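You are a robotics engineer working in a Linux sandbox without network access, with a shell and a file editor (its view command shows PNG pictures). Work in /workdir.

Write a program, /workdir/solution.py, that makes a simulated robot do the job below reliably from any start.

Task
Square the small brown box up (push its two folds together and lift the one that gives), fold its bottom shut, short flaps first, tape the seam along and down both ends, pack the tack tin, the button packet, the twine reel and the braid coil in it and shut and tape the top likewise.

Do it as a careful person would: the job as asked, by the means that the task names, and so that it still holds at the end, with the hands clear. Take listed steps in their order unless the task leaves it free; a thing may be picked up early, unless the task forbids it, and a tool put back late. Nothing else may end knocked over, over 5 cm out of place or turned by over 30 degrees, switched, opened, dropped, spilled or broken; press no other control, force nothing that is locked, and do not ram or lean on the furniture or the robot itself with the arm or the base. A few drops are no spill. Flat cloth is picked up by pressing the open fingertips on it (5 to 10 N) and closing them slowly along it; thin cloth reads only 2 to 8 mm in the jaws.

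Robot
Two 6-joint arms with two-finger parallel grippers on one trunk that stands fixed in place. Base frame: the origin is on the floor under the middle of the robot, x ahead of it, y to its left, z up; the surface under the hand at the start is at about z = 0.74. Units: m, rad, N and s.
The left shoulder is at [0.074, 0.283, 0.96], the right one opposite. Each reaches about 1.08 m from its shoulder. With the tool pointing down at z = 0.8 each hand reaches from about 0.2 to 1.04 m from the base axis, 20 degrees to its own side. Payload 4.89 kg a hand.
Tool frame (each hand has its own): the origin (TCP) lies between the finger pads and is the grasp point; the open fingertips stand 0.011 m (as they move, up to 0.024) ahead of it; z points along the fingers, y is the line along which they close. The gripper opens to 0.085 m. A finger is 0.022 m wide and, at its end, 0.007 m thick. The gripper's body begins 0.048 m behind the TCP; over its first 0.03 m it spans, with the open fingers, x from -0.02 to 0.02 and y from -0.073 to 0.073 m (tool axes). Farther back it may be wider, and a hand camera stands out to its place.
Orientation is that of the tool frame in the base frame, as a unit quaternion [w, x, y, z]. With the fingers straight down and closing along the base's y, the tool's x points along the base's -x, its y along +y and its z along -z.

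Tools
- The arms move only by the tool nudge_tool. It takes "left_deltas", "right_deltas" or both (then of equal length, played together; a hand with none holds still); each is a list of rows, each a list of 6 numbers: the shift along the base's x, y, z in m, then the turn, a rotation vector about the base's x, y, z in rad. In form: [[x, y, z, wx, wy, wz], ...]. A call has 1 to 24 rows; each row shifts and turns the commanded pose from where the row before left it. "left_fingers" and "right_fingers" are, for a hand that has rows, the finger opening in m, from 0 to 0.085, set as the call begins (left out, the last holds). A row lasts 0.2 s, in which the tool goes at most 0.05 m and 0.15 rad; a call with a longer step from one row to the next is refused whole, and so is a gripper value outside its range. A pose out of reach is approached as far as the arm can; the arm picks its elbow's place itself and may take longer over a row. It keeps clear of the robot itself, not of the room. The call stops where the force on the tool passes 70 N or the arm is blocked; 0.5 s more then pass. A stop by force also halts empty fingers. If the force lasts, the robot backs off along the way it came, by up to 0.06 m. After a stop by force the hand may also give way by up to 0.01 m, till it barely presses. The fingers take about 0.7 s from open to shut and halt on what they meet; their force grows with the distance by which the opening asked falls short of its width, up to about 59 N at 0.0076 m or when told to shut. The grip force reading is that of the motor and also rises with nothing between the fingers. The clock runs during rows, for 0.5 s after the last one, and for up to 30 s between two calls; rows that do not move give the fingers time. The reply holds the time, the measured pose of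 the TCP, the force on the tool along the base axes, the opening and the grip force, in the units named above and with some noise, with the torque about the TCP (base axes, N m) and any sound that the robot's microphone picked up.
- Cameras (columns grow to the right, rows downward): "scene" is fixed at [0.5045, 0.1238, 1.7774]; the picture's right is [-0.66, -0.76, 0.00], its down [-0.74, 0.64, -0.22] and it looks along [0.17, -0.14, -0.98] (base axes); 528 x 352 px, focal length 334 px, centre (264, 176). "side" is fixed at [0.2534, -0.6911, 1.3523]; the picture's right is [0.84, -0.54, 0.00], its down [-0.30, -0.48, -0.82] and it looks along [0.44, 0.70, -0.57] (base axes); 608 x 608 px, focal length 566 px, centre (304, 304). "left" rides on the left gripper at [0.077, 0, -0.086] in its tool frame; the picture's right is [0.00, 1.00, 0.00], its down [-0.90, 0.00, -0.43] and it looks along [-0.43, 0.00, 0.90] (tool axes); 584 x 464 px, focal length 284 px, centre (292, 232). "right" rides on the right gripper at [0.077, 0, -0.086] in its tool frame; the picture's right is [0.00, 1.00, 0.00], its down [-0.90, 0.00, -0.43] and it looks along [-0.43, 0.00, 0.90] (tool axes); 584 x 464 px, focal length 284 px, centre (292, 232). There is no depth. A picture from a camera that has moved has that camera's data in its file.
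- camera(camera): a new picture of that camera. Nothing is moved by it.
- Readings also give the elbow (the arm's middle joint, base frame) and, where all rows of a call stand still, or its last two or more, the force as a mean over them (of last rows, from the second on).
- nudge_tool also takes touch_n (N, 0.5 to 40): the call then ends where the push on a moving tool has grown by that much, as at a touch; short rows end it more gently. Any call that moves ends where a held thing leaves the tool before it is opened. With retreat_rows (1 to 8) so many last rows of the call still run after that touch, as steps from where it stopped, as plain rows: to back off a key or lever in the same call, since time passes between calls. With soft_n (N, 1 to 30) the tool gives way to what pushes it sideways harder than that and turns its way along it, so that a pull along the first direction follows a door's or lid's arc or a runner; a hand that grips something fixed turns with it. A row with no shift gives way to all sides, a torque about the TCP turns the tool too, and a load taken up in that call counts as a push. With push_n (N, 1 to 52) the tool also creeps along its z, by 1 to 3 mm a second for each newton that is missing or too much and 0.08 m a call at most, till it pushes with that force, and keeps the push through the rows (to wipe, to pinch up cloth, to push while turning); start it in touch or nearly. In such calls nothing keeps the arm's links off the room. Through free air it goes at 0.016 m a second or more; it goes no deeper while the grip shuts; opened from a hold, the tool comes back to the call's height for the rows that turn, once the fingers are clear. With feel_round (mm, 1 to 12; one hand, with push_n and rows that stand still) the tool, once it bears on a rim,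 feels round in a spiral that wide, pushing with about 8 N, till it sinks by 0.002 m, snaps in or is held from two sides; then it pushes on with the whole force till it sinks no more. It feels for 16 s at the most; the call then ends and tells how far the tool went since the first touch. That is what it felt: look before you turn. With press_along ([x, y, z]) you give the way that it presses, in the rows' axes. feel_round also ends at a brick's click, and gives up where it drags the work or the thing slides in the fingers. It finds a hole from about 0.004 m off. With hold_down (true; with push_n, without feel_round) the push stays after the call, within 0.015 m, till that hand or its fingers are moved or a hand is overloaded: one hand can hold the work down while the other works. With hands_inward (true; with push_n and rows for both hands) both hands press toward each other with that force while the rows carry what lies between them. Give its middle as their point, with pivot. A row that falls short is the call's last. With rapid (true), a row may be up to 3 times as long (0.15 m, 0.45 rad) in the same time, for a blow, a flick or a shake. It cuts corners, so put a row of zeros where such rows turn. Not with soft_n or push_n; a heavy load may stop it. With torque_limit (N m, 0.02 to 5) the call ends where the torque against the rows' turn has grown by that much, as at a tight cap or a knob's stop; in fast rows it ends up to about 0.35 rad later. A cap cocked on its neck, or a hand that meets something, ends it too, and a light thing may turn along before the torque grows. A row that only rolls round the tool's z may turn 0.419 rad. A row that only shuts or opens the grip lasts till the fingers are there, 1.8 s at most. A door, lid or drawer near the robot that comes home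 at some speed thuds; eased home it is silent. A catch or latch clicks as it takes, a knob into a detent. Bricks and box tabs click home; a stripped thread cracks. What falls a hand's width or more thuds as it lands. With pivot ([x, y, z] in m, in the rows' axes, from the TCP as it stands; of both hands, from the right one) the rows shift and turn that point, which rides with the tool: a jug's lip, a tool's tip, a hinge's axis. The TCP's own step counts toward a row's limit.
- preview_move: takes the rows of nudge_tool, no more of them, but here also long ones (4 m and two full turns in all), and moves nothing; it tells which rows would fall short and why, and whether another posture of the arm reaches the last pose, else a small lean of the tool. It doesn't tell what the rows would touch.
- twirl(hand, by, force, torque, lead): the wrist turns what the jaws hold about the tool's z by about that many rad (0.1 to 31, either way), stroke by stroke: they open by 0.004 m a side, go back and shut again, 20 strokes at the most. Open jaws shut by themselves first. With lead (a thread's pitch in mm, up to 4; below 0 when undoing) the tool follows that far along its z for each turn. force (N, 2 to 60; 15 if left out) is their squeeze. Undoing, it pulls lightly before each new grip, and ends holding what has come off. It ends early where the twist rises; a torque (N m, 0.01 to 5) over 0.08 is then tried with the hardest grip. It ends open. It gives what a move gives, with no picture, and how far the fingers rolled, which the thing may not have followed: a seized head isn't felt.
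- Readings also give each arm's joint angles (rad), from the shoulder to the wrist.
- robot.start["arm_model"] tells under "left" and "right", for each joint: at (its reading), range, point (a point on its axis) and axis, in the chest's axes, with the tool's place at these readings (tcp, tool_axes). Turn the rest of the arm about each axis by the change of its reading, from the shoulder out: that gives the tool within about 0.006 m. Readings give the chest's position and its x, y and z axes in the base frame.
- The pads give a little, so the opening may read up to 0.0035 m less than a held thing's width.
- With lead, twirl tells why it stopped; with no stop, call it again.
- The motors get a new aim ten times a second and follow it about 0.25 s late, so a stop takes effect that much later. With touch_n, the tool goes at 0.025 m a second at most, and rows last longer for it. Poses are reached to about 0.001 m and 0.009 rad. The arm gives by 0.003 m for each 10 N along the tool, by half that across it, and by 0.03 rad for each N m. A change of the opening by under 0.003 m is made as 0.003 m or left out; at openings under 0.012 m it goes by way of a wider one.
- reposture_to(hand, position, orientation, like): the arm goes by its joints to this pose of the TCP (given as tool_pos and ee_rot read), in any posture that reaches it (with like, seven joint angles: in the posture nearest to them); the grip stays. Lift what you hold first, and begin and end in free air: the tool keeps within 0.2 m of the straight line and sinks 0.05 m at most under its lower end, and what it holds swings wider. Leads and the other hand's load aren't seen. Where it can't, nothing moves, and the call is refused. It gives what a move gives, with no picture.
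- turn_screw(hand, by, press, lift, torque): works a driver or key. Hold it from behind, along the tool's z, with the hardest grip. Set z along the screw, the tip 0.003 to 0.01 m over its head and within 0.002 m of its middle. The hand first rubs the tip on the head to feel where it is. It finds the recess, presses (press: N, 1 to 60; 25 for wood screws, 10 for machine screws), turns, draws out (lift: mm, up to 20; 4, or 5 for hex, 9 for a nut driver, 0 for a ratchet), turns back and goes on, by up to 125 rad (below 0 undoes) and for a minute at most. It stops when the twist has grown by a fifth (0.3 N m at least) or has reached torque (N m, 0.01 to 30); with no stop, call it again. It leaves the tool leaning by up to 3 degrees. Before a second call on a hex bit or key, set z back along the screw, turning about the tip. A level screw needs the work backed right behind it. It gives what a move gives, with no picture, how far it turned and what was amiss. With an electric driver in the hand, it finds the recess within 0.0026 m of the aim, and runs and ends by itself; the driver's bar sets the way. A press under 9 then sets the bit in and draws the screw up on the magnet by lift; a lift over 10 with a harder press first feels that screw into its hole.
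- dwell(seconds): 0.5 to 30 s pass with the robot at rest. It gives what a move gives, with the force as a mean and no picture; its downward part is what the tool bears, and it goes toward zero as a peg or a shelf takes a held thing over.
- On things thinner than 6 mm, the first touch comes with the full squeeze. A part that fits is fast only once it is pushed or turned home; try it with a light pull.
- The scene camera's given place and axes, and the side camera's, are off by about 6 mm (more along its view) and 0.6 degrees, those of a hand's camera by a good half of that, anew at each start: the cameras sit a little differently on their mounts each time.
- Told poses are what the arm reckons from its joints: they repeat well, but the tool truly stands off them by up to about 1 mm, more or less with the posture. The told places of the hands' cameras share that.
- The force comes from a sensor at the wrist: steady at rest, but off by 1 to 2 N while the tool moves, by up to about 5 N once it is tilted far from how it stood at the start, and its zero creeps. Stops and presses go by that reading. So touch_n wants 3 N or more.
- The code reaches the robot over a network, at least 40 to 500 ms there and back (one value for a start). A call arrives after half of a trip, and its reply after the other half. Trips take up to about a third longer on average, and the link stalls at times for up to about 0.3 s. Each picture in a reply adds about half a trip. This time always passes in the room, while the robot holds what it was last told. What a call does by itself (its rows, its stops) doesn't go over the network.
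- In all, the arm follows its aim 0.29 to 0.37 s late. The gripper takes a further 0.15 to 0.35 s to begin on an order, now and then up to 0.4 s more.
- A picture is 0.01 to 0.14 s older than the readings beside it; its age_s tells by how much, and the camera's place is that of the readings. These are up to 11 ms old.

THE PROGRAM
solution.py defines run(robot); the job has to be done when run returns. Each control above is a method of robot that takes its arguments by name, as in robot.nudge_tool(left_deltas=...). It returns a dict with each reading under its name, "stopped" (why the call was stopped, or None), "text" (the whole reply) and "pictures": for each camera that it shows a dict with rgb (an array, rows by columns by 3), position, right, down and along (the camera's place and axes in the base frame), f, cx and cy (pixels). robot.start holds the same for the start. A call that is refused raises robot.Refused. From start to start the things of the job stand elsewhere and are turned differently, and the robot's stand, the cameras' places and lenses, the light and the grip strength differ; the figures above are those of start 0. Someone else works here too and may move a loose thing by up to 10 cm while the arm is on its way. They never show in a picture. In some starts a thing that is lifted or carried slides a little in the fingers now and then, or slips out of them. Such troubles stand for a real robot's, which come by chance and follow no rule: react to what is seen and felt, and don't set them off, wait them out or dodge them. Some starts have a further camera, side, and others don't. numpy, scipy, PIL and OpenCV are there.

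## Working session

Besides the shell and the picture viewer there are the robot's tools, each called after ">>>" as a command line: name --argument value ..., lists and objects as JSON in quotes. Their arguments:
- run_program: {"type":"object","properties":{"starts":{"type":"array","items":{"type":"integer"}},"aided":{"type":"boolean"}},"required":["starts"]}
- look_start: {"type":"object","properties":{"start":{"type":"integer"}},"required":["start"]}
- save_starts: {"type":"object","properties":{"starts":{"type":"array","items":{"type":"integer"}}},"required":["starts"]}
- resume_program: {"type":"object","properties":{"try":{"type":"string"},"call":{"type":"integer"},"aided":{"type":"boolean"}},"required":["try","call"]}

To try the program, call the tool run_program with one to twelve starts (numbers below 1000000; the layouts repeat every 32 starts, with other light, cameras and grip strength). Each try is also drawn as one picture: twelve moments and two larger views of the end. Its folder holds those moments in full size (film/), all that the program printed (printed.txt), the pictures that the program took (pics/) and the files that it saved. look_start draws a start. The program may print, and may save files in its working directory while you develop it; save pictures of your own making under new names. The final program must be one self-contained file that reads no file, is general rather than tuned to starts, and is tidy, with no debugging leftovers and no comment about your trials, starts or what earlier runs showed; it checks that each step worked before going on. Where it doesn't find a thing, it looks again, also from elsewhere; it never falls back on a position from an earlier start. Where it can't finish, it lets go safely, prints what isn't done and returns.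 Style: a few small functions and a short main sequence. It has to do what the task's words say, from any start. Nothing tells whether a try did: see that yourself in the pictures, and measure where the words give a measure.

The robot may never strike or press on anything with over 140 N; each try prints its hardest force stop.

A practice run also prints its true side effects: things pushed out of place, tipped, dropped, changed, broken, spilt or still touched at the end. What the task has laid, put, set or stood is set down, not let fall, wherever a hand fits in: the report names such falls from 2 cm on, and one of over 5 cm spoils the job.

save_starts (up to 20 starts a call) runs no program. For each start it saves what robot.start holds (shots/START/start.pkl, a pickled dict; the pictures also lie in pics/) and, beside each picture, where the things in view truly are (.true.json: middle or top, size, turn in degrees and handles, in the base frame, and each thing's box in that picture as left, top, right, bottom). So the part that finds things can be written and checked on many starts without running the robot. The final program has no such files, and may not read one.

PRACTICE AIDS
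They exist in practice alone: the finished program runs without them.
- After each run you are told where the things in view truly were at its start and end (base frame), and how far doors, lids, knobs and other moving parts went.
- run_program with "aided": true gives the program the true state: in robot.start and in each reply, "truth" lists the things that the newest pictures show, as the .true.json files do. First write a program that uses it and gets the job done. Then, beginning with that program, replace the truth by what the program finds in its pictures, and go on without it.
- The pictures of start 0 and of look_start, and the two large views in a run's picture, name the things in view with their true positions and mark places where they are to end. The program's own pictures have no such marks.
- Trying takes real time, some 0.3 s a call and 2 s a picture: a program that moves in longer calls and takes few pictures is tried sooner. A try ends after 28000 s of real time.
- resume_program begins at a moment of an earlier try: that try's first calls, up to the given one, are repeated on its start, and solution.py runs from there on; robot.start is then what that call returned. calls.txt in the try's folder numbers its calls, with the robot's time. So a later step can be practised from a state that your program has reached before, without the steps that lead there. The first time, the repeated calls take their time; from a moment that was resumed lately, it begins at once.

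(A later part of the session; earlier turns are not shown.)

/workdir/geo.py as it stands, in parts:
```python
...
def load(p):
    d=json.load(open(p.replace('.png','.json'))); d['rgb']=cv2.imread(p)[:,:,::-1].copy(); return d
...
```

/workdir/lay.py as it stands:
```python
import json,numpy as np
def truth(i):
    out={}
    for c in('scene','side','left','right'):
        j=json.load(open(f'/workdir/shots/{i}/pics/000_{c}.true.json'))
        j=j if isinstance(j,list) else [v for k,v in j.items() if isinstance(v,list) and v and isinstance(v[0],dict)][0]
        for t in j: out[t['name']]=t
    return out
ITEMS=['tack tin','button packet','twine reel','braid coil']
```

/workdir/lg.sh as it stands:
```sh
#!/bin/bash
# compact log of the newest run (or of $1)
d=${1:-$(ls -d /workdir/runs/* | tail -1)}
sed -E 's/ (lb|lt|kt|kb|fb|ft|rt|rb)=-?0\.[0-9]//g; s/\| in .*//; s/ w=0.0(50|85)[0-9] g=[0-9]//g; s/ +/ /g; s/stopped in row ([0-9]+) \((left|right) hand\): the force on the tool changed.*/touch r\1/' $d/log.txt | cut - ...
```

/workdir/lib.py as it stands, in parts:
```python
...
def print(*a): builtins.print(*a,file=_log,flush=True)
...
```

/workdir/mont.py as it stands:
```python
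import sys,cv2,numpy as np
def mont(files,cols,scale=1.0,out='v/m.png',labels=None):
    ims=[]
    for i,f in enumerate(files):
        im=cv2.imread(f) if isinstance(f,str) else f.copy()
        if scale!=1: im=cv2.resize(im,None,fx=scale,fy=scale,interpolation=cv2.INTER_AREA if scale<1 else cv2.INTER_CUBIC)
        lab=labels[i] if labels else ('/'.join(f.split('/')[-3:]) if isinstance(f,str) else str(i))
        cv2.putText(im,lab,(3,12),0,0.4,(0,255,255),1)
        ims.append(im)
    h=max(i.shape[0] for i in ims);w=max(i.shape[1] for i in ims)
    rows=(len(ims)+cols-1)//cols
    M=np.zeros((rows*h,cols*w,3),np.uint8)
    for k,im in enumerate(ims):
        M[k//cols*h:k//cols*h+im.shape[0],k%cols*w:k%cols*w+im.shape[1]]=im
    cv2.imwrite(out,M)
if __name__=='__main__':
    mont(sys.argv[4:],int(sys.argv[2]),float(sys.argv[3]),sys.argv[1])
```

```bash
cd /workdir; for r in 022 023 024; do echo "#### $r"; W=190 ./lg.sh runs/${r}_start5 | cut -c1-190 | grep -v '^right\|^chest\|^left' | head -60; done; ls runs/024_start5 runs/024_start5/pics; cat shots/5/pics/000_scene.true.json | head -c 2500
```

```text
#### 022
 TR lb=92.0 rb=95.6 rw=88.9 kb=-1.3 lw=88.9 kw=91.1 | B [0.611, -0.287, 0.865] yaw -44.0 tilt 90 
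t=246.8 | l p=[ 0.6103 -0.1835 1.0671] err=[ 0.5 -0.2 -1.2]/0.000 F=[ 0.2 -0.4 -0.7] w=0.0244 g=0 | r p=[ 0.7157 -0.2901 1.0669] err=[-0.3 -0.2 0. ]/0.000 F=[-0.4 -0.6 -0.9] w=0.0240 g=0
t=251.0 | l p=[ 0.6836 -0.1223 1.0807] err=[ 0.8 -0.8 -0.2]/0.007 F=[ 0.7 -1. -1.5] w=0.0000 g=34 | r p=[ 0.5479 -0.2802 1.0822] err=[0.3 0.3 0.5]/0.005 F=[-0.1 -0.4 -1.3] w=0.0240 g=0
t=252.5 | l p=[ 0.6829 -0.122 0.9812] err=[ 0.1 -0.5 0.3]/0.008 F=[ 0.7 -0.9 -1.4] w=0.0000 g=34 | r p=[ 0.5471 -0.2799 0.983 ] err=[-0.5 0.6 1.3]/0.002 F=[ 0.2 -0.8 0.1] w=0.0240 g=0
 TR kb=-1.3 lb=92.0 kw=91.1 lw=88.9 rb=95.6 rw=88.9 | B [0.611, -0.287, 0.865] yaw -44.0 tilt 90 
t=254.3 30.0 | l p=[ 0.6589 -0.1479 0.9794] err=[3.1 1. 0.5]/0.004 F=[ 6.2 4.3 -1.7] w=0.0000 g=34 | r p=[ 0.5782 -0.2491 0.9782] err=[-0.5 -0.2 0.5]/0.006 F=[-5.2 -5.1 -1.1] w=0.0240 g=0
 TR fb=31.4 kb=24.5 lb=92.0 kw=91.3 lw=88.7 rb=95.5 rw=88.7 | B [0.611, -0.288, 0.866] yaw -43.0 tilt 90 
t=256.1 60.0 | l p=[ 0.6458 -0.1608 0.9675] err=[ 1.1 -0.6 4.7]/0.008 F=[3.1 0.3 6.1] w=0.0000 g=34 | r p=[ 0.5902 -0.237 0.9613] err=[0.3 0.6 4.8]/0.004 F=[-1.4 -0.9 6.8] w=0.0240 g=1
 TR fb=55.7 kb=46.6 lb=92.0 lw=89.1 kw=90.9 rb=95.5 rw=89.1 ft=2.1 | B [0.61, -0.29, 0.865] yaw -44.0 tilt 90 
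t=257.8 90.0 | l p=[ 0.6381 -0.169 0.9453] err=[ 1.9 -0.1 3.2]/0.007 F=[3.8 1. 4.3] w=0.0000 g=37 | r p=[ 0.595 -0.2318 0.9458] err=[-0.4 0.2 3.2]/0.001 F=[-3.6 -1.4 6. ] w=0.0240 g=1
 TR lb=92.0 fb=81.5 kb=81.9 lw=89.1 kw=90.9 rb=95.5 ft=1.8 rw=89.1 | B [0.61, -0.29, 0.865] yaw -44.0 tilt 90 
t=259.6 95.0 | l p=[ 0.637 -0.1694 0.9429] err=[1.4 0.1 3.8]/0.007 F=[4. 0.6 4. ] w=0.0000 g=37 | r p=[ 0.5954 -0.2315 0.9432] err=[-0.5 -0.1 3.4]/0.001 F=[-3.6 -2.2 5.4] w=0.0240 g=1
 TR lb=92.0 fb=85.8 kb=85.5 lw=89.2 kw=90.9 rb=95.5 ft=1.7 rw=89.2 | B [0.61, -0.29, 0.865] yaw -44.0 tilt 90 
t=267.0 40.0 | l p=[ 0.6526 -0.1538 0.9745] err=[ 1.2 -0.4 0.1]/0.004 F=[ 0.7 -1.3 -2. ] w=0.0000 g=34 | r p=[ 0.5844 -0.2431 0.9717] err=[0.5 0.5 0.6]/0.002 F=[-0.4 0.2 -0.9] w=0.0240 g=0
 TR fb=49.7 kb=49.6 lb=92.0 kw=90.7 lw=89.3 rb=95.5 rw=89.3 ft=1.6 | B [0.61, -0.29, 0.865] yaw -44.0 tilt 90 
t=269.9 | l p=[ 0.6152 -0.1892 1.0131] err=[ 1.5 -0.3 0.6]/0.004 F=[ 1.3 -1.1 -1.3] | r p=[ 0.6503 -0.499 1.0516] err=[0.3 1. 1.6]/0.002 F=[ 0.2 -0.7 -0.8] w=0.0240 g=0
 TR lb=92.0 kb=49.6 fb=49.7 lw=89.3 rb=95.5 kw=90.7 rw=89.3 ft=1.6 | B [0.61, -0.29, 0.865] yaw -44.0 tilt 90 
t=272.3 | l p=[ 0.6147 -0.1892 0.941 ] err=[ 1. -0.3 5.5]/0.009 F=[ 1.1 -0.9 7.8] w=0.0860 g=3
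 TR lb=92.0 kb=65.6 fb=70.0 lw=89.2 kw=90.8 rb=95.5 rw=89.2 ft=1.3 | B [0.61, -0.289, 0.865] yaw -44.0 tilt 90 
t=274.8 | l p=[ 0.615 -0.1896 0.9288] err=[ 1.3 -0.7 -6.7]/0.011 F=[ 2.2 -2.6 13.2] w=0.0868 g=5
 TR lb=92.0 lw=89.3 kb=89.1 fb=89.7 kw=90.7 rb=95.5 ft=1.3 rw=89.3 | B [0.61, -0.289, 0.865] yaw -44.0 tilt 90 
t=281.4 | r p=[ 0.6927 -0.6219 0.879 ] err=[1.2 0.1 1. ]/0.003 F=[ 0. -0.9 0.9] w=0.0548 g=0
t=283.3 | r p=[ 0.6926 -0.6216 0.7789] err=[1.1 0.4 0.9]/0.003 F=[ 1. -0.5 -0.4] w=0.0548 g=0
t=285.5 | r p=[ 0.6931 -0.6211 0.7794] err=[1.6 0.9 1.4]/0.004 F=[-1. -0.1 1. ] w=0.0220 g=47
t=288.1 | r p=[ 0.693 -0.6215 0.818 ] err=[ 1.5 0.5 -0. ]/0.004 F=[-0.7 -0.3 -3.8] w=0.0220 g=47
t=292.5 | r p=[ 0.6929 -0.6215 1.0773] err=[ 1.4 0.5 -0.7]/0.004 F=[ 0. -0.6 -5.1] w=0.0220 g=47
 GUN {'centre': [0.729, -0.604, 1.073], 'yaw': 0.0, 'tilt': 0, 'foot_top_z': [1.042, 1.103], 'handles': [[0.636, -0.621, 1.073]]} tq [0.02, 0.25, -0.01]
t=307.2 | r p=[ 0.8189 -0.3936 1.0715] err=[0.2 1.1 1.9]/0.002 F=[-1.9 -0.1 -7. ] w=0.0220 g=47
 GUN {'centre': [0.83, -0.398, 1.033], 'yaw': 135.0, 'tilt': 90, 'foot_top_z': [0.871, 1.195], 'handles': [[0.829, -0.398, 1.128]]} tq [0.43, -0.26, -0.11]
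[-0.466, 0.829, 0.0, 1.522, 3.917, 0.309, 0.169]
t=309.4 | r p=[ 0.7973 -0.3727 1.0386] err=[-0. 1. 2.]/0.002 F=[-2.2 1. -6.3] w=0.0220 g=46
 GUN {'centre': [0.808, -0.377, 1.0], 'yaw': 135.0, 'tilt': 90, 'foot_top_z': [0.838, 1.162], 'handles': [[0.807, -0.377, 1.095]]} tq [0.37, -0.2, -0.25]
t=311.7 | r p=[ 0.7854 -0.3617 1.0388] err=[0. 0. 0.]/0.000 F=[-1.2 0. -6.2] w=0.0220 g=47 STOP: touch r7
 GUN {'centre': [0.796, -0.367, 1.0], 'yaw': 135.0, 'tilt': 90, 'foot_top_z': [0.839, 1.162], 'handles': [[0.795, -0.365, 1.096]]} tq [0.24, -0.26, -0.15]
 TR lb=92.0 lw=89.3 kb=90.5 fb=90.4 kw=90.7 rb=95.5 | B [0.61, -0.289, 0.865] yaw -43.0 tilt 90 
#### 023
 TR lb=92.0 lw=89.3 kb=90.5 fb=90.4 kw=90.7 rb=95.5 | B [0.61, -0.289, 0.865] yaw -43.0 tilt 90 
 roller s=-0.1153 n=-0.0007 z=0.8686 Ft=0.9 Fz=-6.2 ['heard'] ['red tape gun']
3, 0.326]
heard: rip
touch r7
t=313.5 | r p=[ 0.7859 -0.3615 1.0369] err=[ 0.5 -1.4 0.3]/0.016 F=[ 0.7 -2.7 -6.6] w=0.0220 g=47
 roller s=-0.1157 n=0.0007 z=0.8666 Ft=-2.4 Fz=-6.6 [] ['red tape gun']
 GUN {'centre': [0.797, -0.366, 0.999], 'yaw': 133.0, 'tilt': 91, 'foot_top_z': [0.837, 1.16], 'handles': [[0.795, -0.365, 1.094]]} tq [-0.05, -0.68, -0.21]
 TR lb=92.0 lw=89.3 kb=90.5 fb=90.4 kw=90.7 rb=95.5 | B [0.61, -0.289, 0.865] yaw -43.0 tilt 90 
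t=315.2 | r p=[ 0.7847 -0.3592 1.0368] err=[ 1.5 -1.2 0.2]/0.022 F=[ 2.6 -3.3 -6.5] w=0.0220 g=46
 roller s=-0.1145 n=0.0015 z=0.8660 Ft=-4.2 Fz=-6.5 [] ['red tape gun']
 GUN {'centre': [0.796, -0.364, 0.999], 'yaw': 133.0, 'tilt': 91, 'foot_top_z': [0.837, 1.16], 'handles': [[0.793, -0.362, 1.094]]} tq [-0.32, -0.91, -0.28]
 TR lb=92.0 lw=89.2 kb=90.5 fb=90.4 kw=90.8 rb=95.5 | B [0.61, -0.288, 0.865] yaw -43.0 tilt 90 
t=317.8 | r p=[ 0.7844 -0.3587 1.059 ] err=[ 1.2 -0.7 -0.6]/0.021 F=[ 2.2 -3.3 -7.8] w=0.0220 g=48
 roller s=-0.1140 n=0.0016 z=0.8882 Ft=-3.9 Fz=-7.8 ['heard'] ['red tape gun']
 GUN {'centre': [0.796, -0.364, 1.021], 'yaw': 133.0, 'tilt': 91, 'foot_top_z': [0.859, 1.182], 'handles': [[0.793, -0.362, 1.116]]} tq [-0.26, -0.94, -0.29]
t=320.5 | r p=[ 0.7844 -0.3589 1.0844] err=[ 1.2 -0.9 -0.2]/0.016 F=[ 2.3 -3.6 -5. ] w=0.0220 g=47
 roller s=-0.1129 n=0.0017 z=0.9141 Ft=-4.1 Fz=-5.0 ['heard'] ['red tape gun']
 GUN {'centre': [0.796, -0.364, 1.046], 'yaw': 132.0, 'tilt': 91, 'foot_top_z': [0.884, 1.208], 'handles': [[0.793, -0.362, 1.141]]} tq [-0.1, -0.78, -0.14]
 TR lb=92.0 lw=89.2 kb=90.5 fb=90.4 kw=90.8 rb=95.5 | B [0.61, -0.288, 0.865] yaw -43.0 tilt 90 
t=323.5 | r p=[ 0.7731 -0.348 1.0951] err=[0.1 0.4 0.5]/0.017 F=[-1.1 0.6 -4.9] w=0.0220 g=46
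 roller s=-0.0923 n=0.0014 z=0.9266 Ft=1.2 Fz=-4.9 ['heard'] ['red tape gun']
 GUN {'centre': [0.784, -0.352, 1.056], 'yaw': 134.0, 'tilt': 91, 'foot_top_z': [0.894, 1.219], 'handles': [[0.783, -0.352, 1.152]]} tq [0.44, -0.13, -0.13]
 TR lb=92.0 lw=89.2 kb=90.5 fb=90.5 kw=90.8 rb=95.5 | B [0.61, -0.288, 0.865] yaw -43.0 tilt 90 
t=326.6 | r p=[ 0.7252 -0.3031 1.0951] err=[-0.5 0.4 0.5]/0.017 F=[-1.2 0.5 -4.7] w=0.0220 g=47
 roller s=-0.0268 n=0.0012 z=0.9266 Ft=1.2 Fz=-4.7 ['heard'] ['red tape gun']
 GUN {'centre': [0.736, -0.307, 1.056], 'yaw': 133.0, 'tilt': 91, 'foot_top_z': [0.894, 1.219], 'handles': [[0.735, -0.308, 1.151]]} tq [0.56, -0.15, -0.12]
 TR lb=92.0 lw=89.2 kb=90.5 fb=90.5 kw=90.8 rb=95.5 | B [0.61, -0.288, 0.865] yaw -43.0 tilt 90 
, -0.113]
heard: rip
#### 024
 TR lb=92.0 lw=89.2 kb=90.5 fb=90.5 kw=90.8 rb=95.5 rw=89.2 | B [0.61, -0.288, 0.865] yaw -43.0 tilt 90 
t=329.1 | l p=[ 0.6147 -0.1891 0.9485] err=[0. 0. 0.]/0.000 F=[ 1.2 -1.2 -2.4] STOP: stopped in row 4 (left hand): the held thing left the tool; the commanded pose is now the measured one
 TR lb=92.0 kb=90.5 fb=90.5 lw=89.2 kw=90.8 rb=95.5 rw=89.2 | B [0.61, -0.288, 0.865] yaw -43.0 tilt 90 
t=332.6 | l p=[ 0.7433 -0.1392 1.0023] err=[-0.2 -0. -0.3]/0.003 F=[ 1. -0.5 -0.4] w=0.0000 g=35
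 TR kb=90.5 kw=90.8 lb=92.0 rb=95.5 fb=90.5 lw=89.2 rw=89.2 | B [0.61, -0.288, 0.865] yaw -43.0 tilt 90 
t=335.1 | l p=[ 0.7019 -0.1829 0.9463] err=[-0.3 -0.2 0.7]/0.002 F=[ 1.3 -0.3 -0.3] w=0.0000 g=36
t=337.7 | l p=[ 0.7025 -0.1827 0.9399] err=[ 0.3 0. -5.7]/0.008 F=[-1.5 0.5 17.9] w=0.0000 g=37
 TR kb=90.5 kw=90.8 lb=92.0 rb=95.5 fb=90.5 lw=89.2 rw=89.2 | B [0.61, -0.288, 0.865] yaw -43.0 tilt 90 
t=341.5 | r p=[ 0.6129 -0.1967 1.1044] err=[-0.6 0.3 0.8]/0.006 F=[-0.9 0.4 -3.3] w=0.0220 g=47
 roller s=0.0316 n=-0.0001 z=0.9257 Ft=0.9 Fz=-3.3 rip, rip
 TR kb=90.5 kw=90.8 lb=92.0 rb=95.5 fb=90.5 lw=89.2 rw=89.2 | B [0.611, -0.288, 0.865] yaw -43.0 tilt 90 
t=345.3 | r p=[ 0.5043 -0.0929 1.0652] err=[-0.2 0.6 0.5]/0.003 F=[-1.1 1. -4.6] w=0.0220 g=47
 roller s=0.0960 n=0.0006 z=0.9252 Ft=1.5 Fz=-4.6 rip, rip
 TR kb=90.5 kw=90.8 lb=92.0 rb=95.5 fb=90.4 lw=89.2 rw=89.2 | B [0.611, -0.288, 0.865] yaw -43.0 tilt 90 
t=348.2 | r p=[ 0.492 -0.0803 1.0519] err=[-0.2 1.5 0.2]/0.008 F=[-1.4 0.4 -6.1] w=0.0220 g=47
 roller s=0.1134 n=-0.0001 z=0.9120 Ft=1.3 Fz=-6.1 None
 TR kb=90.5 kw=90.8 lb=92.0 rb=95.5 fb=90.4 lw=89.2 rw=89.2 | B [0.611, -0.288, 0.865] yaw -43.0 tilt 90 
t=350.6 | r p=[ 0.4921 -0.0816 1.0049] err=[-0.8 0.9 0.2]/0.009 F=[-3.9 1.6 -6.8] w=0.0220 g=47
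 roller s=0.1134 n=-0.0004 z=0.8642 Ft=3.9 Fz=-6.8 rip
 TR kb=90.5 kw=90.8 lb=92.0 rb=95.5 fb=90.4 lw=89.2 rw=89.2 | B [0.611, -0.288, 0.865] yaw -43.0 tilt 90 
t=352.5 44 | r p=[ 0.5032 -0.0911 1.0168] err=[-0.7 1.9 0.8]/0.004 F=[-3.1 1.9 -6.9] w=0.0220 g=47
 roller s=0.1134 n=0.0011 z=0.8655 Ft=3.6 Fz=-6.9 None
 TR kb=90.5 kw=90.8 lb=92.0 rb=95.5 fb=90.4 lw=89.2 rw=89.2 | B [0.611, -0.288, 0.865] yaw -43.0 tilt 90 
 GUN {'centre': [0.533, -0.114, 1.003], 'yaw': -44.0, 'tilt': 90, 'foot_top_z': [0.849, 1.157], 'handles': [[0.477, -0.06, 1.058]]} tq [0.71, 0.05, -0.23]
t=354.3 38 | r p=[ 0.5146 -0.1023 1.0266] err=[-1.2 1.9 1. ]/0.012 F=[-4.7 3.3 -7.5] w=0.0220 g=47
 roller s=0.1151 n=0.0005 z=0.8651 Ft=5.7 Fz=-7.5 snap
 TR kb=90.5 kw=90.8 lb=92.0 rb=95.5 fb=90.4 lw=89.2 rw=89.2 | B [0.611, -0.288, 0.865] yaw -43.0 tilt 90 
 GUN {'centre': [0.543, -0.124, 1.009], 'yaw': -44.0, 'tilt': 89, 'foot_top_z': [0.848, 1.169], 'handles': [[0.492, -0.075, 1.073]]} tq [0.97, 0.18, -0.3]
t=355.9 34 | r p=[ 0.5229 -0.1099 1.0319] err=[-1.2 2.2 0.9]/0.016 F=[-5.1 4.3 -6.8] w=0.0220 g=47
 roller s=0.1160 n=0.0003 z=0.8647 Ft=6.7 Fz=-6.8 None
 TR kb=90.5 kw=90.8 lb=92.0 rb=95.5 fb=90.4 lw=89.2 rw=89.2 | B [0.611, -0.289, 0.865] yaw -43.0 tilt 90 
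 GUN {'centre': [0.55, -0.13, 1.011], 'yaw': -45.0, 'tilt': 89, 'foot_top_z': [0.848, 1.174], 'handles': [[0.503, -0.085, 1.08]]} tq [1.05, 0.24, -0.29]
t=357.4 30 | r p=[ 0.531 -0.1177 1.0367] err=[-1.6 2.5 1. ]/0.020 F=[-6.8 5.8 -5.9] w=0.0220 g=47
 roller s=0.1173 n=0.0004 z=0.8648 Ft=8.9 Fz=-5.9 None
 TR kb=90.5 kw=90.8 lb=92.0 rb=95.5 fb=90.4 lw=89.2 rw=89.2 | B [0.612, -0.289, 0.865] yaw -43.0 tilt 90 
 GUN {'centre': [0.557, -0.137, 1.013], 'yaw': -45.0, 'tilt': 89, 'foot_top_z': [0.848, 1.178], 'handles': [[0.514, -0.095, 1.087]]} tq [1.07, 0.44, -0.38]
t=359.0 26 | r p=[ 0.5389 -0.1255 1.0414] err=[-2.4 3. 1.9]/0.022 F=[-8.8 6.1 -1.7] w=0.0220 g=46
 roller s=0.1184 n=0.0014 z=0.8660 Ft=10.6 Fz=-1.7 None
 TR kb=90.5 kw=90.8 lb=92.0 rb=95.5 fb=90.4 lw=89.2 rw=89.2 | B [0.612, -0.289, 0.865] yaw -43.0 tilt 90 
 GUN {'centre': [0.563, -0.143, 1.016], 'yaw': -45.0, 'tilt': 90, 'foot_top_z': [0.85, 1.182], 'handles': [[0.524, -0.106, 1.094]]} tq [1.13, 0.45, -0.05]
t=361.7 | r p=[ 0.4984 -0.0863 1.0401] err=[-0.1 1.6 0.6]/0.006 F=[-1.4 0.4 -7.4] w=0.0220 g=47
 roller s=0.1719 n=0.0009 z=0.8655 Ft=1.3 Fz=-7.4 None
 TR kb=90.5 kw=90.8 lb=92.0 rb=95.5 fb=90.4 lw=89.2 rw=89.2 | B [0.612, -0.289, 0.865] yaw -43.0 tilt 90 
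runs/024_start5:
calls.txt
film
film.png
log.txt
pics
printed.txt
solution.py

runs/024_start5/pics:
151_right.json
151_right.png
153_side.json
153_side.png
160_side.json
160_side.png
163_scene.json
163_scene.png
170_side.json
170_side.png
171_left.json
171_left.png
172_scene.json
172_scene.png
{"time_s": 0.0, "things": [{"name": "small brown box", "centre": [0.725, -0.21, 0.748], "size": [0.2, 0.096, 0.004], "yaw": -90.0, "tilt": 0, "foot_top_z": [0.746, 0.749]}, {"name": "tack tin", "centre": [0.617, 0.068, 0.761], "size": [0.055, 0.055, 0.03], "yaw": 115.0, "tilt": 0, "foot_top_z": [0.746, 0.776], "box": [235, 259, 255, 280]}, {"name": "small brown box inside", "top": [0.683, -0.21, 0.819], "size": [0.188, 0.128], "yaw": -90.0}, {"name": "button packet", "centre": [0.72, 0.11, 0.761], "size": [0.075, 0.048, 0.03], "yaw": -90.0, "tilt": 0, "foot_top_z": [0.746, 0.776], "box": [190, 249, 220, 282]}, {"name": "twine reel", "centre": [0.845, 0.021, 0.765], "size": [0.054, 0.054, 0.038], "yaw": 82.0, "tilt": 0, "foot_top_z": [0.746, 0.784], "box": [172, 206, 194, 227]}, {"name": "braid coil", "centre": [0.867, 0.107, 0.758], "size": [0.056, 0.056, 0.025], "yaw": -62.0, "tilt": 0, "foot_top_z": [0.746, 0.771], "box": [150, 229, 172, 251]}, {"name": "small brown box back wall", "centre": [0.725, -0.35, 0.757], "moves": "turns", "axis": [-1.0, 0.0, 0.0], "pivot": [0.725, -0.45, 0.755], "now": 178.0, "shut_open": [90.0, 0.0], "box": [250, 101, 307, 165]}, {"name": "small brown box back bottom flap", "centre": [0.641, -0.35, 0.757], "handles": [[0.614, -0.382, 0.757]], "moves": "turns", "axis": [0.0, -1.0, 0.0], "pivot": [0.677, -0.35, 0.757], "now": 0.0, "shut_open": [90.0, 0.0], "box": [279, 114, 326, 175]}, {"name": "small brown box back top flap", "centre": [0.809, -0.35, 0.757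], "handles": [[0.836, -0.35, 0.757]], "moves": "turns", "axis": [0.0, 1.0, 0.0], "pivot": [0.773, -0.35, 0.757], "now": 0.0, "shut_open": [90.0, 0.0], "box": [231, 93, 279, 151]}, {"name": "packing board", "centre": [0.73, -0.28, 0.743], "size": [0.88, 0.36, 0.006], "yaw": -90.0, "tilt": 0, "foot_top_z": [0.74, 0.746], "box": [141, 29, 373, 311]}, {"name": "red tape gun", "centre": [0.728, -0.605, 0.775], "size": [0.307, 0.125, 0.058], "yaw": 0.0, "tilt": 0, "foot_top_z": [0.746, 0.804], "handles": [[0.635, -0.622, 0.775]], "box": [278, 32, 360, 86]}, {"name": "small brown box front bottom flap", "centre": [0.641, -0.21, 0.748], "handles": [[0.614, -0.178, 0.748]], "moves": "turns", "axis": [0.0, 1.0, 0.0], "pivot": [0.677, -0.21, 0.748], "now": 0.0, "shut_open": [90.0, 0.0], "box": [257, 165, 305, 216]}, {"name": "small brown box left wall", "centre": [0.725, -0.18, 0.754], "moves": "turns", "axis": [-1.0, 0.0, 0.0], "pivot": [0.725, -0.25, 0.755], "now": 2.0, "shut_open": [
```

View /workdir/shots/5/pics/000_scene.png

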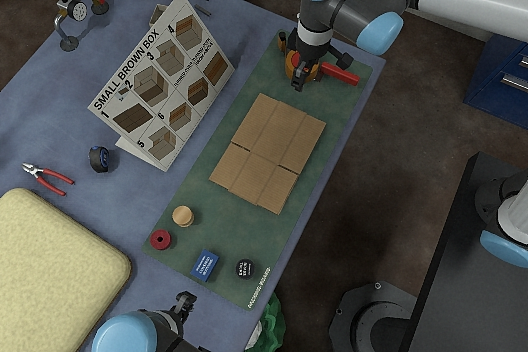

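View /workdir/start0/pics/000_side.png

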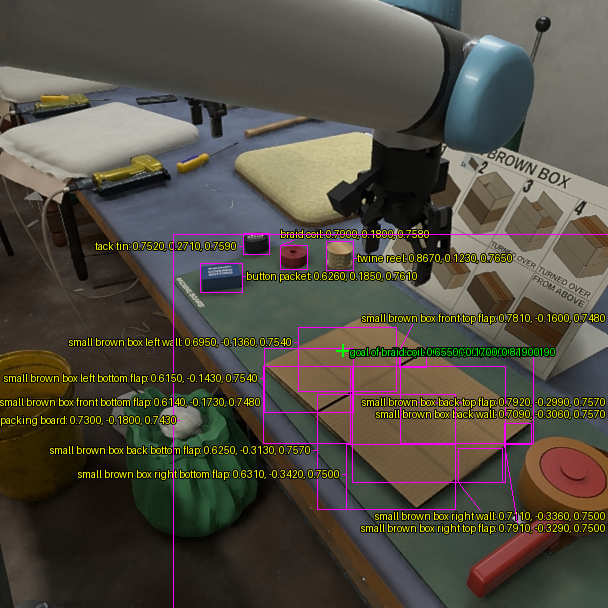

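```bash
cd /workdir; cat /tmp/col.py | head -40; python3 - <<'E'
from lay import *
import pickle
for i in range(32):
    t=truth(i); b=t['packing board']; bx,by=b['centre'][:2]; B=t['small brown box']; g=t.get('red tape gun')
    s='%2d b %.3f %.3f yaw %.0f z %.3f| B %+.3f %+.3f %4.0f | g %s |'%(i,bx,by,b['yaw'],b['foot_top_z'][1],B['centre'][0]-bx,B['centre'][1]-by,B['yaw']+90, g and '%+.3f %+.3f %.0f'%(g['centre'][0]-bx,g['centre'][1]-by,g['yaw']))
    for n in ITEMS:
        x=t.get(n); s+=' (%+.2f %.2f)'%(x['centre'][0]-bx,x['centre'][1]-by) if x else ' -'
    print(s)
s=pickle.load(open('shots/5/start.pkl','rb')); print(s['pictures']['left'].keys())
E
nproc
```

```text
import sys; sys.path.insert(0,'/workdir')
from geo import *; from lay import *
def med(c,P):
    uv=proj(c,P); ok=(uv[:,0]>2)&(uv[:,0]<581)&(uv[:,1]>2)&(uv[:,1]<275)
    if ok.sum()<len(P)*0.5: return None
    uv=uv[ok].astype(int); return np.median(c['rgb'][uv[:,1],uv[:,0]].astype(float),0)
def disc(p,r,z): a=np.linspace(0,6.28,24); return np.c_[p[0]+r*np.cos(a),p[1]+r*np.sin(a),np.full(24,z)]
S={}
for i in range(32):
    t=truth(i)
    if 'packing board' not in t: continue
    b=A(t['packing board']['centre'])
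    for cam in('left','right'):
        c=load(f'/workdir/shots/{i}/pics/000_{cam}.png')
        y=b[1]+(0.3 if cam=='left' else -0.1)
        B=med(c,np.c_[np.full(30,b[0]-0.15),np.linspace(y-0.1,y+0.08,30),np.full(30,0.746)])
        if B is None: continue
        s={'board':B,'table':med(c,np.c_[np.full(30,b[0]-0.19),np.linspace(y-0.1,y+0.08,30),np.full(30,0.74)]),'floor':med(c,disc([b[0]-0.3,y],0.03,0.74))}
        if 'small brown box' in t: s['card']=med(c,disc(A(t['small brown box']['centre'])+[-0.03,-0.06,0],0.04,0.757))
        g=b+[-0.002,-0.325,0]; s['handle']=med(c,disc(g+[-0.1,-0.017,0],0.004,0.79)); s['roll']=med(c,disc(g+[0.0395,0.01,0],0.045,0.8))
        for n,h,r in zip(ITEMS,(0.03,0.03,0.038,0.025),(0.023,0.02,0.018,0.018)):
            if n in t: s[n]=med(c,disc(t[n]['centre'],r,0.746+h))
        for k,v in s.items():
            if v is None: continue
            l=np.log((v+4)/(B+4)) if k!='board' else np.log(v+4)
            S.setdefault(k,[]).append([l[0]-l[1],l[2]-l[1],l[0]-l[2],l[1]])
for k,v in S.items():
    v=A(v); print('%-14s n=%2d'%(k,len(v)),' '.join('%s %s'%(n,np.round(np.percentile(v[:,j],[0,10,50,90,100]),2)) for j,n in enumerate(('R/G','B/G','R/B','G'))))
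2Traceback (most recent call last):
  File "<stdin>", line 4, in <module>
KeyError: 'small brown box'
```

```bash
cd /workdir; python3 mont.py v/m.png 4 0.6 shots/{0,3,6,12,20,22,26,31}/pics/000_right.png; ls runs/00[4-9]*/pics runs/01[0-2]*/pics | tr '\n' ' ' | sed 's/[0-9]*_[a-z]*.json//g' | head -c 1500
```

```text
runs/004_start5/pics:  000_left.png  000_right.png  000_scene.png  000_side.png  002_right.png  004_right.png  007_right.png  009_right.png  013_right.png  017_right.png  runs/005_start5/pics:  000_left.png  000_right.png  000_scene.png  000_side.png  007_side.png  008_left.png  009_right.png  010_scene.png  023_side.png  runs/006_start5/pics:  033_side.png  041_side.png  runs/007_start5/pics:  000_left.png  000_right.png  000_scene.png  000_side.png  runs/008_start5/pics:  032_side.png  041_side.png  runs/009_start5/pics:  000_left.png  000_right.png  000_scene.png  000_side.png  010_left.png  011_right.png  015_left.png  021_left.png  022_side.png  runs/010_start5/pics:  000_left.png  000_right.png  000_scene.png  000_side.png  008_left.png  012_left.png  016_left.png  019_left.png  runs/011_start5/pics:  017_left.png  026_left.png  030_left.png  037_left.png  038_side.png  runs/012_start5/pics:  040_side.png  050_left.png  051_side.png  054_left.png  062_left.png  063_side.png  065_left.png  073_left.png  074_side.png  076_left.png 
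```

View /workdir/v/m.png

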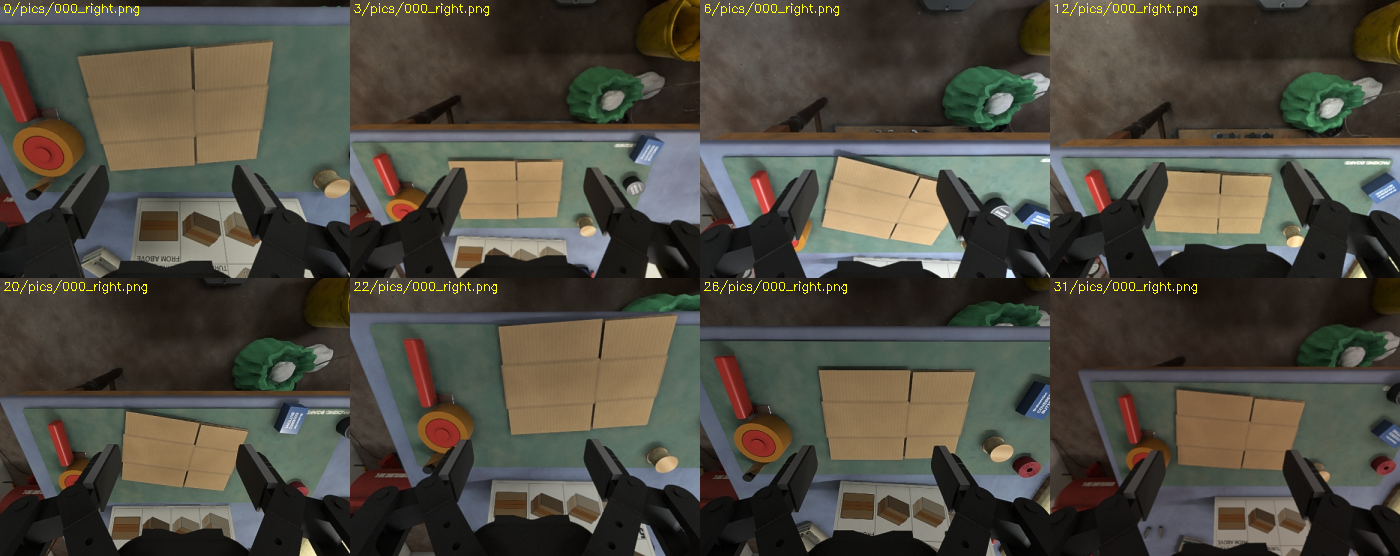

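```bash
cd /workdir; cat >> lay.py <<'E'
def flat(t):
    """true centre and yaw of the flat carton"""
    w=t.get('small brown box back wall')
    a=np.array(w['axis']); yaw=np.arctan2(-a[1],-a[0]); yv=np.array([-np.sin(yaw),np.cos(yaw),0])
    return np.r_[(np.array(w['pivot'])+0.17*yv)[:2],yaw]
E
python3 - <<'E'
from lay import *
import pickle
for i in range(32):
    t=truth(i); b=t['packing board']; bx,by=b['centre'][:2]; g=t.get('red tape gun')
    try: B=flat(t)
    except Exception as e: B=np.zeros(3)*np.nan
    s='%2d b %.2f %.2f %.0f %.3f| B %+.3f %+.3f %3.0f | g %s |'%(i,bx,by,b['yaw'],b['foot_top_z'][1],B[0]-bx,B[1]-by,np.degrees(B[2]), g and '%+.3f %+.3f %.0f'%(g['centre'][0]-bx,g['centre'][1]-by,g['yaw']))
    for n in ITEMS:
        x=t.get(n); s+=' (%+.2f %.2f)'%(x['centre'][0]-bx,x['centre'][1]-by) if x else ' -'
    print(s)
s=pickle.load(open('shots/5/start.pkl','rb')); print(s['pictures']['left'].keys())
E
nproc
```

```text
 0 b 0.73 -0.18 -90 0.746| B -0.027 -0.057   5 | g None | (+0.02 0.45) (-0.10 0.36) (+0.14 0.30) (+0.06 0.36)
 1 b 0.78 -0.33 -90 0.746| B -0.005 +0.000  -0 | g None | (+0.04 0.32) (-0.11 0.43) (+0.14 0.28) (+0.06 0.46)
 2 b 0.78 -0.23 -90 0.746| B -0.005 +0.000  -0 | g None | (+0.01 0.23) (-0.04 0.34) (+0.13 0.22) (+0.14 0.36)
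2Traceback (most recent call last):
  File "<stdin>", line 4, in <module>
KeyError: 'packing board'
```

```bash
cd /workdir; cat > /tmp/l.py <<'E'
import sys; sys.path.insert(0,'/workdir')
from lay import *
import pickle
for i in range(32):
    t=truth(i); b=t.get('packing board'); g=t.get('red tape gun')
    try: B=flat(t)
    except Exception as e: B=np.zeros(3)*np.nan
    bx,by=b['centre'][:2] if b else (B[0]+0.005,B[1])
    s='%2d b%s %.2f %.2f | B %+.3f %+.3f %3.0f | g %s |'%(i,' ' if b else '?',bx,by,B[0]-bx,B[1]-by,np.degrees(B[2]), g and '%+.3f %+.3f %.0f'%(g['centre'][0]-bx,g['centre'][1]-by,g['yaw']))
    for n in ITEMS:
        x=t.get(n); s+=' (%+.2f %.2f)'%(x['centre'][0]-bx,x['centre'][1]-by) if x else ' -'
    print(s)
s=pickle.load(open('shots/5/start.pkl','rb')); print(s['pictures']['left'].keys())
E
python3 /tmp/l.py
```

```text
 0 b  0.73 -0.18 | B -0.027 -0.057   5 | g None | (+0.02 0.45) (-0.10 0.36) (+0.14 0.30) (+0.06 0.36)
 1 b  0.78 -0.33 | B -0.005 +0.000  -0 | g None | (+0.04 0.32) (-0.11 0.43) (+0.14 0.28) (+0.06 0.46)
 2 b  0.78 -0.23 | B -0.005 +0.000  -0 | g None | (+0.01 0.23) (-0.04 0.34) (+0.13 0.22) (+0.14 0.36)
 3 b? nan nan | B +nan +nan nan | g None | (+nan nan) (+nan nan) (+nan nan) (+nan nan)
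 4 b  0.88 -0.28 | B -0.005 +0.000  -0 | g -0.002 -0.325 0 | (-0.14 0.23) (-0.06 0.34) (+0.13 0.26) (+0.16 0.37)
 5 b  0.73 -0.28 | B -0.005 +0.000  -0 | g -0.002 -0.325 0 | (-0.11 0.35) (-0.01 0.39) (+0.11 0.30) (+0.14 0.39)
 6 b  0.83 -0.28 | B -0.027 -0.035 -16 | g None | (-0.03 0.24) (-0.00 0.35) (+0.12 0.21) (+0.13 0.38)
 7 b  0.88 -0.23 | B -0.005 +0.000  -0 | g -0.002 -0.325 0 | (-0.12 0.24) (-0.11 0.39) (+0.15 0.33) (+0.07 0.45)
 8 b  0.78 -0.28 | B -0.005 +0.000  -0 | g None | (-0.17 0.33) (-0.03 0.46) (+0.14 0.30) (+0.07 0.38)
 9 b  0.88 -0.30 | B -0.004 -0.000   1 | g None | (-0.04 0.26) (-0.13 0.38) (+0.07 0.28) (+0.10 0.42)
10 b  0.83 -0.18 | B -0.005 +0.000  -0 | g -0.002 -0.325 0 | (-0.01 0.26) (-0.13 0.22) (+0.14 0.21) (+0.06 0.42)
11 b  0.78 -0.13 | B -0.005 +0.000  -0 | g None | (-0.15 0.23) (-0.10 0.42) (+0.08 0.29) (+0.12 0.38)
12 b? 0.86 -0.35 | B -0.005 +0.000  -4 | g None | (-0.12 0.22) (-0.07 0.48) (+0.12 0.27) (+0.10 0.46)
13 b  0.73 -0.28 | B -0.005 +0.000  -0 | g -0.002 -0.325 0 | (+0.02 0.26) (-0.07 0.25) (+0.12 0.24) (+0.06 0.40)
14 b  0.88 -0.29 | B -0.005 -0.000  -1 | g -0.005 -0.325 -1 | (-0.10 0.22) (-0.07 0.40) (+0.16 0.29) (+0.06 0.41)
15 b  0.88 -0.24 | B -0.005 -0.000   1 | g None | (-0.02 0.44) (-0.08 0.31) (+0.09 0.22) (+0.06 0.39)
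16 b  0.88 -0.33 | B -0.005 +0.000  -0 | g None | (-0.07 0.39) (-0.15 0.31) (+0.14 0.30) (+0.06 0.45)
17 b  0.83 -0.18 | B -0.005 +0.000  -0 | g -0.002 -0.325 0 | (-0.11 0.25) (-0.02 0.28) (+0.11 0.26) (+0.06 0.36)
18 b  0.78 -0.29 | B -0.005 +0.001  -1 | g -0.006 -0.324 -1 | (-0.11 0.22) (-0.13 0.37) (+0.10 0.25) (+0.11 0.43)
19 b  0.72 -0.18 | B -0.004 -0.000  -1 | g None | (-0.14 0.31) (-0.03 0.33) (+0.09 0.23) (+0.08 0.37)
20 b  0.83 -0.23 | B -0.029 -0.018 -10 | g None | (-0.13 0.44) (-0.16 0.27) (+0.12 0.27) (+0.11 0.37)
21 b  0.72 -0.24 | B -0.005 -0.000   1 | g None | (+0.03 0.45) (-0.10 0.27) (+0.15 0.28) (+0.06 0.36)
22 b  0.78 -0.24 | B -0.068 -0.010   3 | g -0.004 -0.325 0 | (+0.03 0.33) (-0.16 0.29) (+0.14 0.22) (+0.10 0.41)
23 b  0.78 -0.19 | B -0.005 +0.001   1 | g None | (-0.13 0.23) (-0.07 0.41) (+0.08 0.23) (+0.06 0.43)
24 b  0.83 -0.18 | B -0.005 +0.000  -0 | g -0.002 -0.325 0 | (-0.17 0.24) (+0.00 0.25) (+0.13 0.24) (+0.13 0.36)
25 b  0.82 -0.30 | B -0.005 -0.000  -1 | g None | (-0.13 0.28) (+0.01 0.37) (+0.10 0.25) (+0.16 0.38)
26 b  0.78 -0.28 | B -0.005 +0.000  -0 | g None | (-0.03 0.43) (-0.06 0.32) (+0.07 0.27) (+0.14 0.37)
27 b  0.77 -0.30 | B -0.006 +0.001   1 | g None | (-0.02 0.27) (-0.00 0.41) (+0.11 0.21) (+0.11 0.38)
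28 b  0.88 -0.28 | B -0.005 +0.000  -0 | g None | (-0.14 0.21) (-0.07 0.42) (+0.15 0.24) (+0.15 0.39)
29 b  0.78 -0.23 | B -0.005 +0.000  -0 | g None | (-0.10 0.27) (-0.04 0.42) (+0.11 0.26) (+0.12 0.36)
30 b  0.83 -0.28 | B -0.005 +0.000  -0 | g -0.002 -0.325 0 | (-0.16 0.27) (-0.12 0.42) (+0.14 0.29) (+0.05 0.22)
31 b  0.83 -0.16 | B -0.031 -0.064  -6 | g None | (-0.16 0.35) (-0.04 0.37) (+0.10 0.20) (+0.08 0.40)
dict_keys(['position', 'right', 'down', 'along', 'f', 'cx', 'cy', 'age_s', 'rgb'])
```

```bash
cd /workdir; python3 /tmp/col.py; python3 mont.py v/m.png 4 0.66 shots/{0,3,6,12,16,22,26,31}/pics/000_scene.png
```

```text
board          n=56 R/G [-0.29 -0.24 -0.19 -0.14  0.2 ] B/G [-0.33 -0.19 -0.12 -0.07 -0.02] R/B [-0.27 -0.19 -0.07  0.04  0.53] G [4.18 4.5  4.67 4.86 5.15]
table          n=56 R/G [-0.25  0.12  0.15  0.17  0.18] B/G [0.19 0.23 0.26 0.28 0.46] R/B [-0.71 -0.14 -0.11 -0.08 -0.03] G [-0.67 -0.08  0.01  0.11  0.3 ]
tack tin       n=25 R/G [-0.    0.12  0.16  0.19  0.2 ] B/G [0.04 0.09 0.14 0.19 0.23] R/B [-0.05 -0.03  0.02  0.04  0.07] G [-0.92 -0.86 -0.33  0.    0.69]
button packet  n=26 R/G [-0.32 -0.19 -0.06  0.06  0.23] B/G [0.1  0.29 0.46 0.54 0.56] R/B [-0.8  -0.74 -0.52 -0.23  0.14] G [-0.2  -0.18  0.01  0.58  0.94]
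braid coil     n= 3 R/G [0.96 0.98 1.04 1.09 1.1 ] B/G [0.17 0.18 0.19 0.21 0.22] R/B [0.79 0.8  0.85 0.88 0.89] G [-0.59 -0.58 -0.55 -0.4  -0.36]
handle         n=24 R/G [0.71 1.   1.28 1.33 1.35] B/G [-0.05 -0.05 -0.02  0.08  0.2 ] R/B [0.51 0.93 1.3  1.37 1.38] G [-0.84 -0.73 -0.67 -0.32 -0.28]
roll           n= 4 R/G [0.31 0.38 0.58 0.64 0.65] B/G [-0.81 -0.81 -0.73 -0.47 -0.4 ] R/B [0.71 0.85 1.31 1.45 1.46] G [-0.21 -0.15  0.    0.19  0.27]
floor          n=46 R/G [-0.01  0.32  0.37  0.41  0.45] B/G [-0.16 -0.1  -0.05 -0.02  0.14] R/B [-0.15  0.36  0.42  0.51  0.62] G [-1.55 -1.31 -1.01 -0.73 -0.62]
card           n=21 R/G [-0.    0.36  0.38  0.4   0.42] B/G [-0.22 -0.22 -0.2  -0.19 -0.  ] R/B [-0.    0.56  0.59  0.61  0.63] G [0.06 0.14 0.23 0.27 0.48]
twine reel     n= 1 R/G [0.37 0.37 0.37 0.37 0.37] B/G [-0.17 -0.17 -0.17 -0.17 -0.17] R/B [0.54 0.54 0.54 0.54 0.54] G [0.58 0.58 0.58 0.58 0.58]
```

View /workdir/v/m.png

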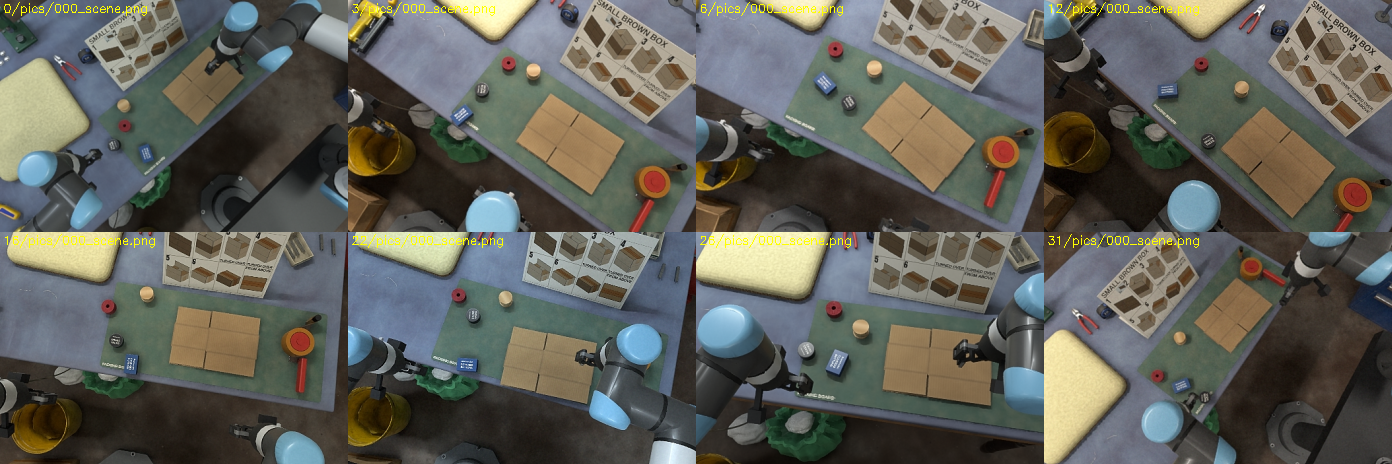

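```bash
cd /workdir; mkdir -p parts; cat > parts/1_base.py <<'E'
"""Square a flat carton, shut and tape its bottom, pack four things, shut and tape its top.

Angles are in degrees.  A place on the table is (x, y, yaw); a hand's pose is (position, axes).
"""
import itertools

import cv2
import numpy as np
from scipy.spatial.transform import Rotation

X, Y, Z = np.eye(3)
DOWN = np.diag([-1.0, 1.0, -1.0])
SHOULDER = {'left': np.array([0.06, 0.42, 0.96]), 'right': np.array([0.06, -0.42, 0.96])}

# The carton: hinge to hinge, and the thickness of its card.
LENGTH, WIDTH, WALL, FLAP, CARD = 0.2, 0.14, 0.096, 0.07, 0.004


class Failed(Exception):
    """A step could not be done."""


# ---------------------------------------------------------------- geometry

def sin(a):
    return np.sin(np.radians(a))


def cos(a):
    return np.cos(np.radians(a))


def heading(a):
    return np.array([cos(a), sin(a), 0.0])


def bearing(v):
    return np.degrees(np.arctan2(v[1], v[0]))


def span(v):
    return np.hypot(v[0], v[1])


def turn(axis, a):
    return Rotation.from_rotvec(np.radians(a) * axis).as_matrix()


def aim(azimuth, pitch, roll=0):
    """Axes of a hand pointing to the azimuth, pitched down; at roll 0 its camera trails."""
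    return turn(Z, azimuth) @ turn(Y, pitch - 90) @ DOWN @ turn(Z, roll)


def block(xs, ys, zs):
    return np.array(list(itertools.product(xs, ys, zs)))


def drum(x, y, radius, zs):
    return np.array([[x + radius * cos(a), y + radius * sin(a), z] for a in range(0, 360, 20) for z in zs])


E
cat > parts/2_vision.py <<'E'
# ---------------------------------------------------------------- seeing

# Colours relative to the green board: log red/green, log blue/green, log brightness.
TONES = {
    'board': [(0, 0, 0), (0.02, 0.02, -0.7), (0.08, 0.05, 0.5)],
    'table': [(0.15, 0.26, 0.05), (0.13, 0.24, -0.6)],
    'floor': [(0.35, -0.02, -1.1)],
    'yellow': [(0.2, -0.25, 0.8)],
    'card': [(0.38, -0.2, 0.4), (0.38, -0.2, -0.2), (0.38, -0.2, -0.8), (0.5, -0.35, -0.4)],
    'red': [(1.1, 0.1, -0.6), (0.7, 0.15, 0)],
    'orange': [(0.58, -0.7, -0.2)],
    'blue': [(-0.3, 0.55, -0.4), (-0.05, 0.45, 0.1), (-0.15, 0.4, -1)],
    'white': [(0.17, 0.13, 0.9), (0.17, 0.13, 0.2)],
    'black': [(0.15, 0.13, -0.7), (0.14, 0.11, -1.4)],
}


def silhouette(pic, bodies, shape):
    """Mask of the convex bodies as the picture shows them."""
    mask = np.zeros(shape, np.float32)
    axes = np.column_stack([pic['right'], pic['down'], pic['along']])
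    for body in bodies:
        q = (body - pic['position']) @ axes
        pixels = pic['f'] * q[:, :2] / np.maximum(q[:, 2:], 0.05) + (pic['cx'] - 0.5, pic['cy'] - 0.5)
        cv2.fillConvexPoly(mask, cv2.convexHull(np.int32(pixels * 16)), 1, cv2.LINE_8, 4)
    return mask


def colour_shares(pic, board):
    """For each named colour, how much each pixel looks like it."""
    rgb = cv2.GaussianBlur(pic['rgb'].astype(np.float32), (0, 0), 0.8)
    tone = np.log(rgb + 4) @ np.float32([[1, 0, 0], [-1, -1, 1], [0, 1, 0]])
    on_board = tone[silhouette(pic, board, tone.shape[:2]) > 0]
    if len(on_board) < 500:
        on_board = tone.reshape(-1, 3)
    warmth = on_board[:, 0] + on_board[:, 1]
    tone -= np.median(on_board[warmth < np.percentile(warmth, 15) + 0.1], axis=0)
    near = {name: sum((np.square((tone - np.float32(t)) * np.float32([1, 1, 0.2])).sum(2) + 0.002) ** -3 for t in tones)
            for name, tones in TONES.items()}
    total = sum(near.values())
    return {name: share / total for name, share in near.items()}


def fit(pic, like, model, guess, spread, step):
    """Parameters, within spread of the guess, at which the model's silhouette best covers the like pixels.

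    Also gives the contrast, from 0 to 1, between the silhouette and its surroundings.
    """
    weight = (like - 0.5 * cv2.GaussianBlur(like, (0, 0), 12) - 0.25).astype(np.float32).ravel()

    def score(p):
        return silhouette(pic, model(*p), like.shape).ravel() @ weight

    guess, step = np.array(guess, float), np.array(step, float)
    grid = [np.arange(-round(s / d), round(s / d) + 1) * d for s, d in zip(spread, step)]
    best = max((guess + offset for offset in itertools.product(*grid)), key=score)
    moves = np.array([m for m in itertools.product((0, -1, 1), repeat=len(step)) if np.count_nonzero(m) < 3]) * step
    for scale in 0.5 ** np.arange(1, 7):
        for _ in range(6):
            last, best = best, max(best + scale * moves, key=score)
            if (best == last).all():
                break
    inside = silhouette(pic, model(*best), like.shape)
    if inside.sum() < 100:
        return best, 0.0
    around = cv2.dilate(inside, np.ones((13, 13))) - inside
    return best, like[inside > 0].mean() - like[around > 0].mean()


E
cat > /tmp/v1.py <<'E'
import sys,time,pickle; sys.path.insert(0,'/workdir')
exec(open('/workdir/parts/1_base.py').read()+open('/workdir/parts/2_vision.py').read())
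import lay
np.set_printoptions(precision=4,suppress=True,linewidth=200)
def put(bodies,x,y,yaw,z=0.746):
    c,s=cos(yaw),sin(yaw); R=np.array([[c,s,0],[-s,c,0],[0,0,1]])
    return [b@R+(x,y,z) for b in bodies]
BOARD=[block((-.18,.18),(-.44,.44),(0,))]
def pics(i):
    s=pickle.load(open(f'/workdir/shots/{i}/start.pkl','rb'))['pictures']
    for k in('left','right'): s[k]['rgb']=s[k]['rgb'][:275]
    return s
COL=dict(board=(40,120,60),table=(110,110,200),floor=(70,50,40),yellow=(255,255,100),card=(210,160,90),red=(255,0,0),orange=(255,130,0),blue=(0,60,255),white=(255,255,255),black=(0,0,0))
def paint(sh): return np.uint8(sum(v[...,None]*np.float32(COL[k]) for k,v in sh.items()))
E
cat > /tmp/v2.py <<'E'
exec(open('/tmp/v1.py').read())
rows=[]
for i in (0,8,11,20,26,31):
    p=pics(i); r=[]
    for k in('scene','left','right'):
        t=time.time(); sh=colour_shares(p[k],put(BOARD,0.8,-0.25,0)); im=paint(sh)
        r.append(cv2.resize(im,(480,230),interpolation=cv2.INTER_AREA))
    rows.append(np.hstack(r))
print(time.time()-t)
cv2.imwrite('/workdir/v/m.png',np.vstack(rows)[:,:,::-1])
E
python3 /tmp/v2.py
```

```text
0.10292243957519531
```

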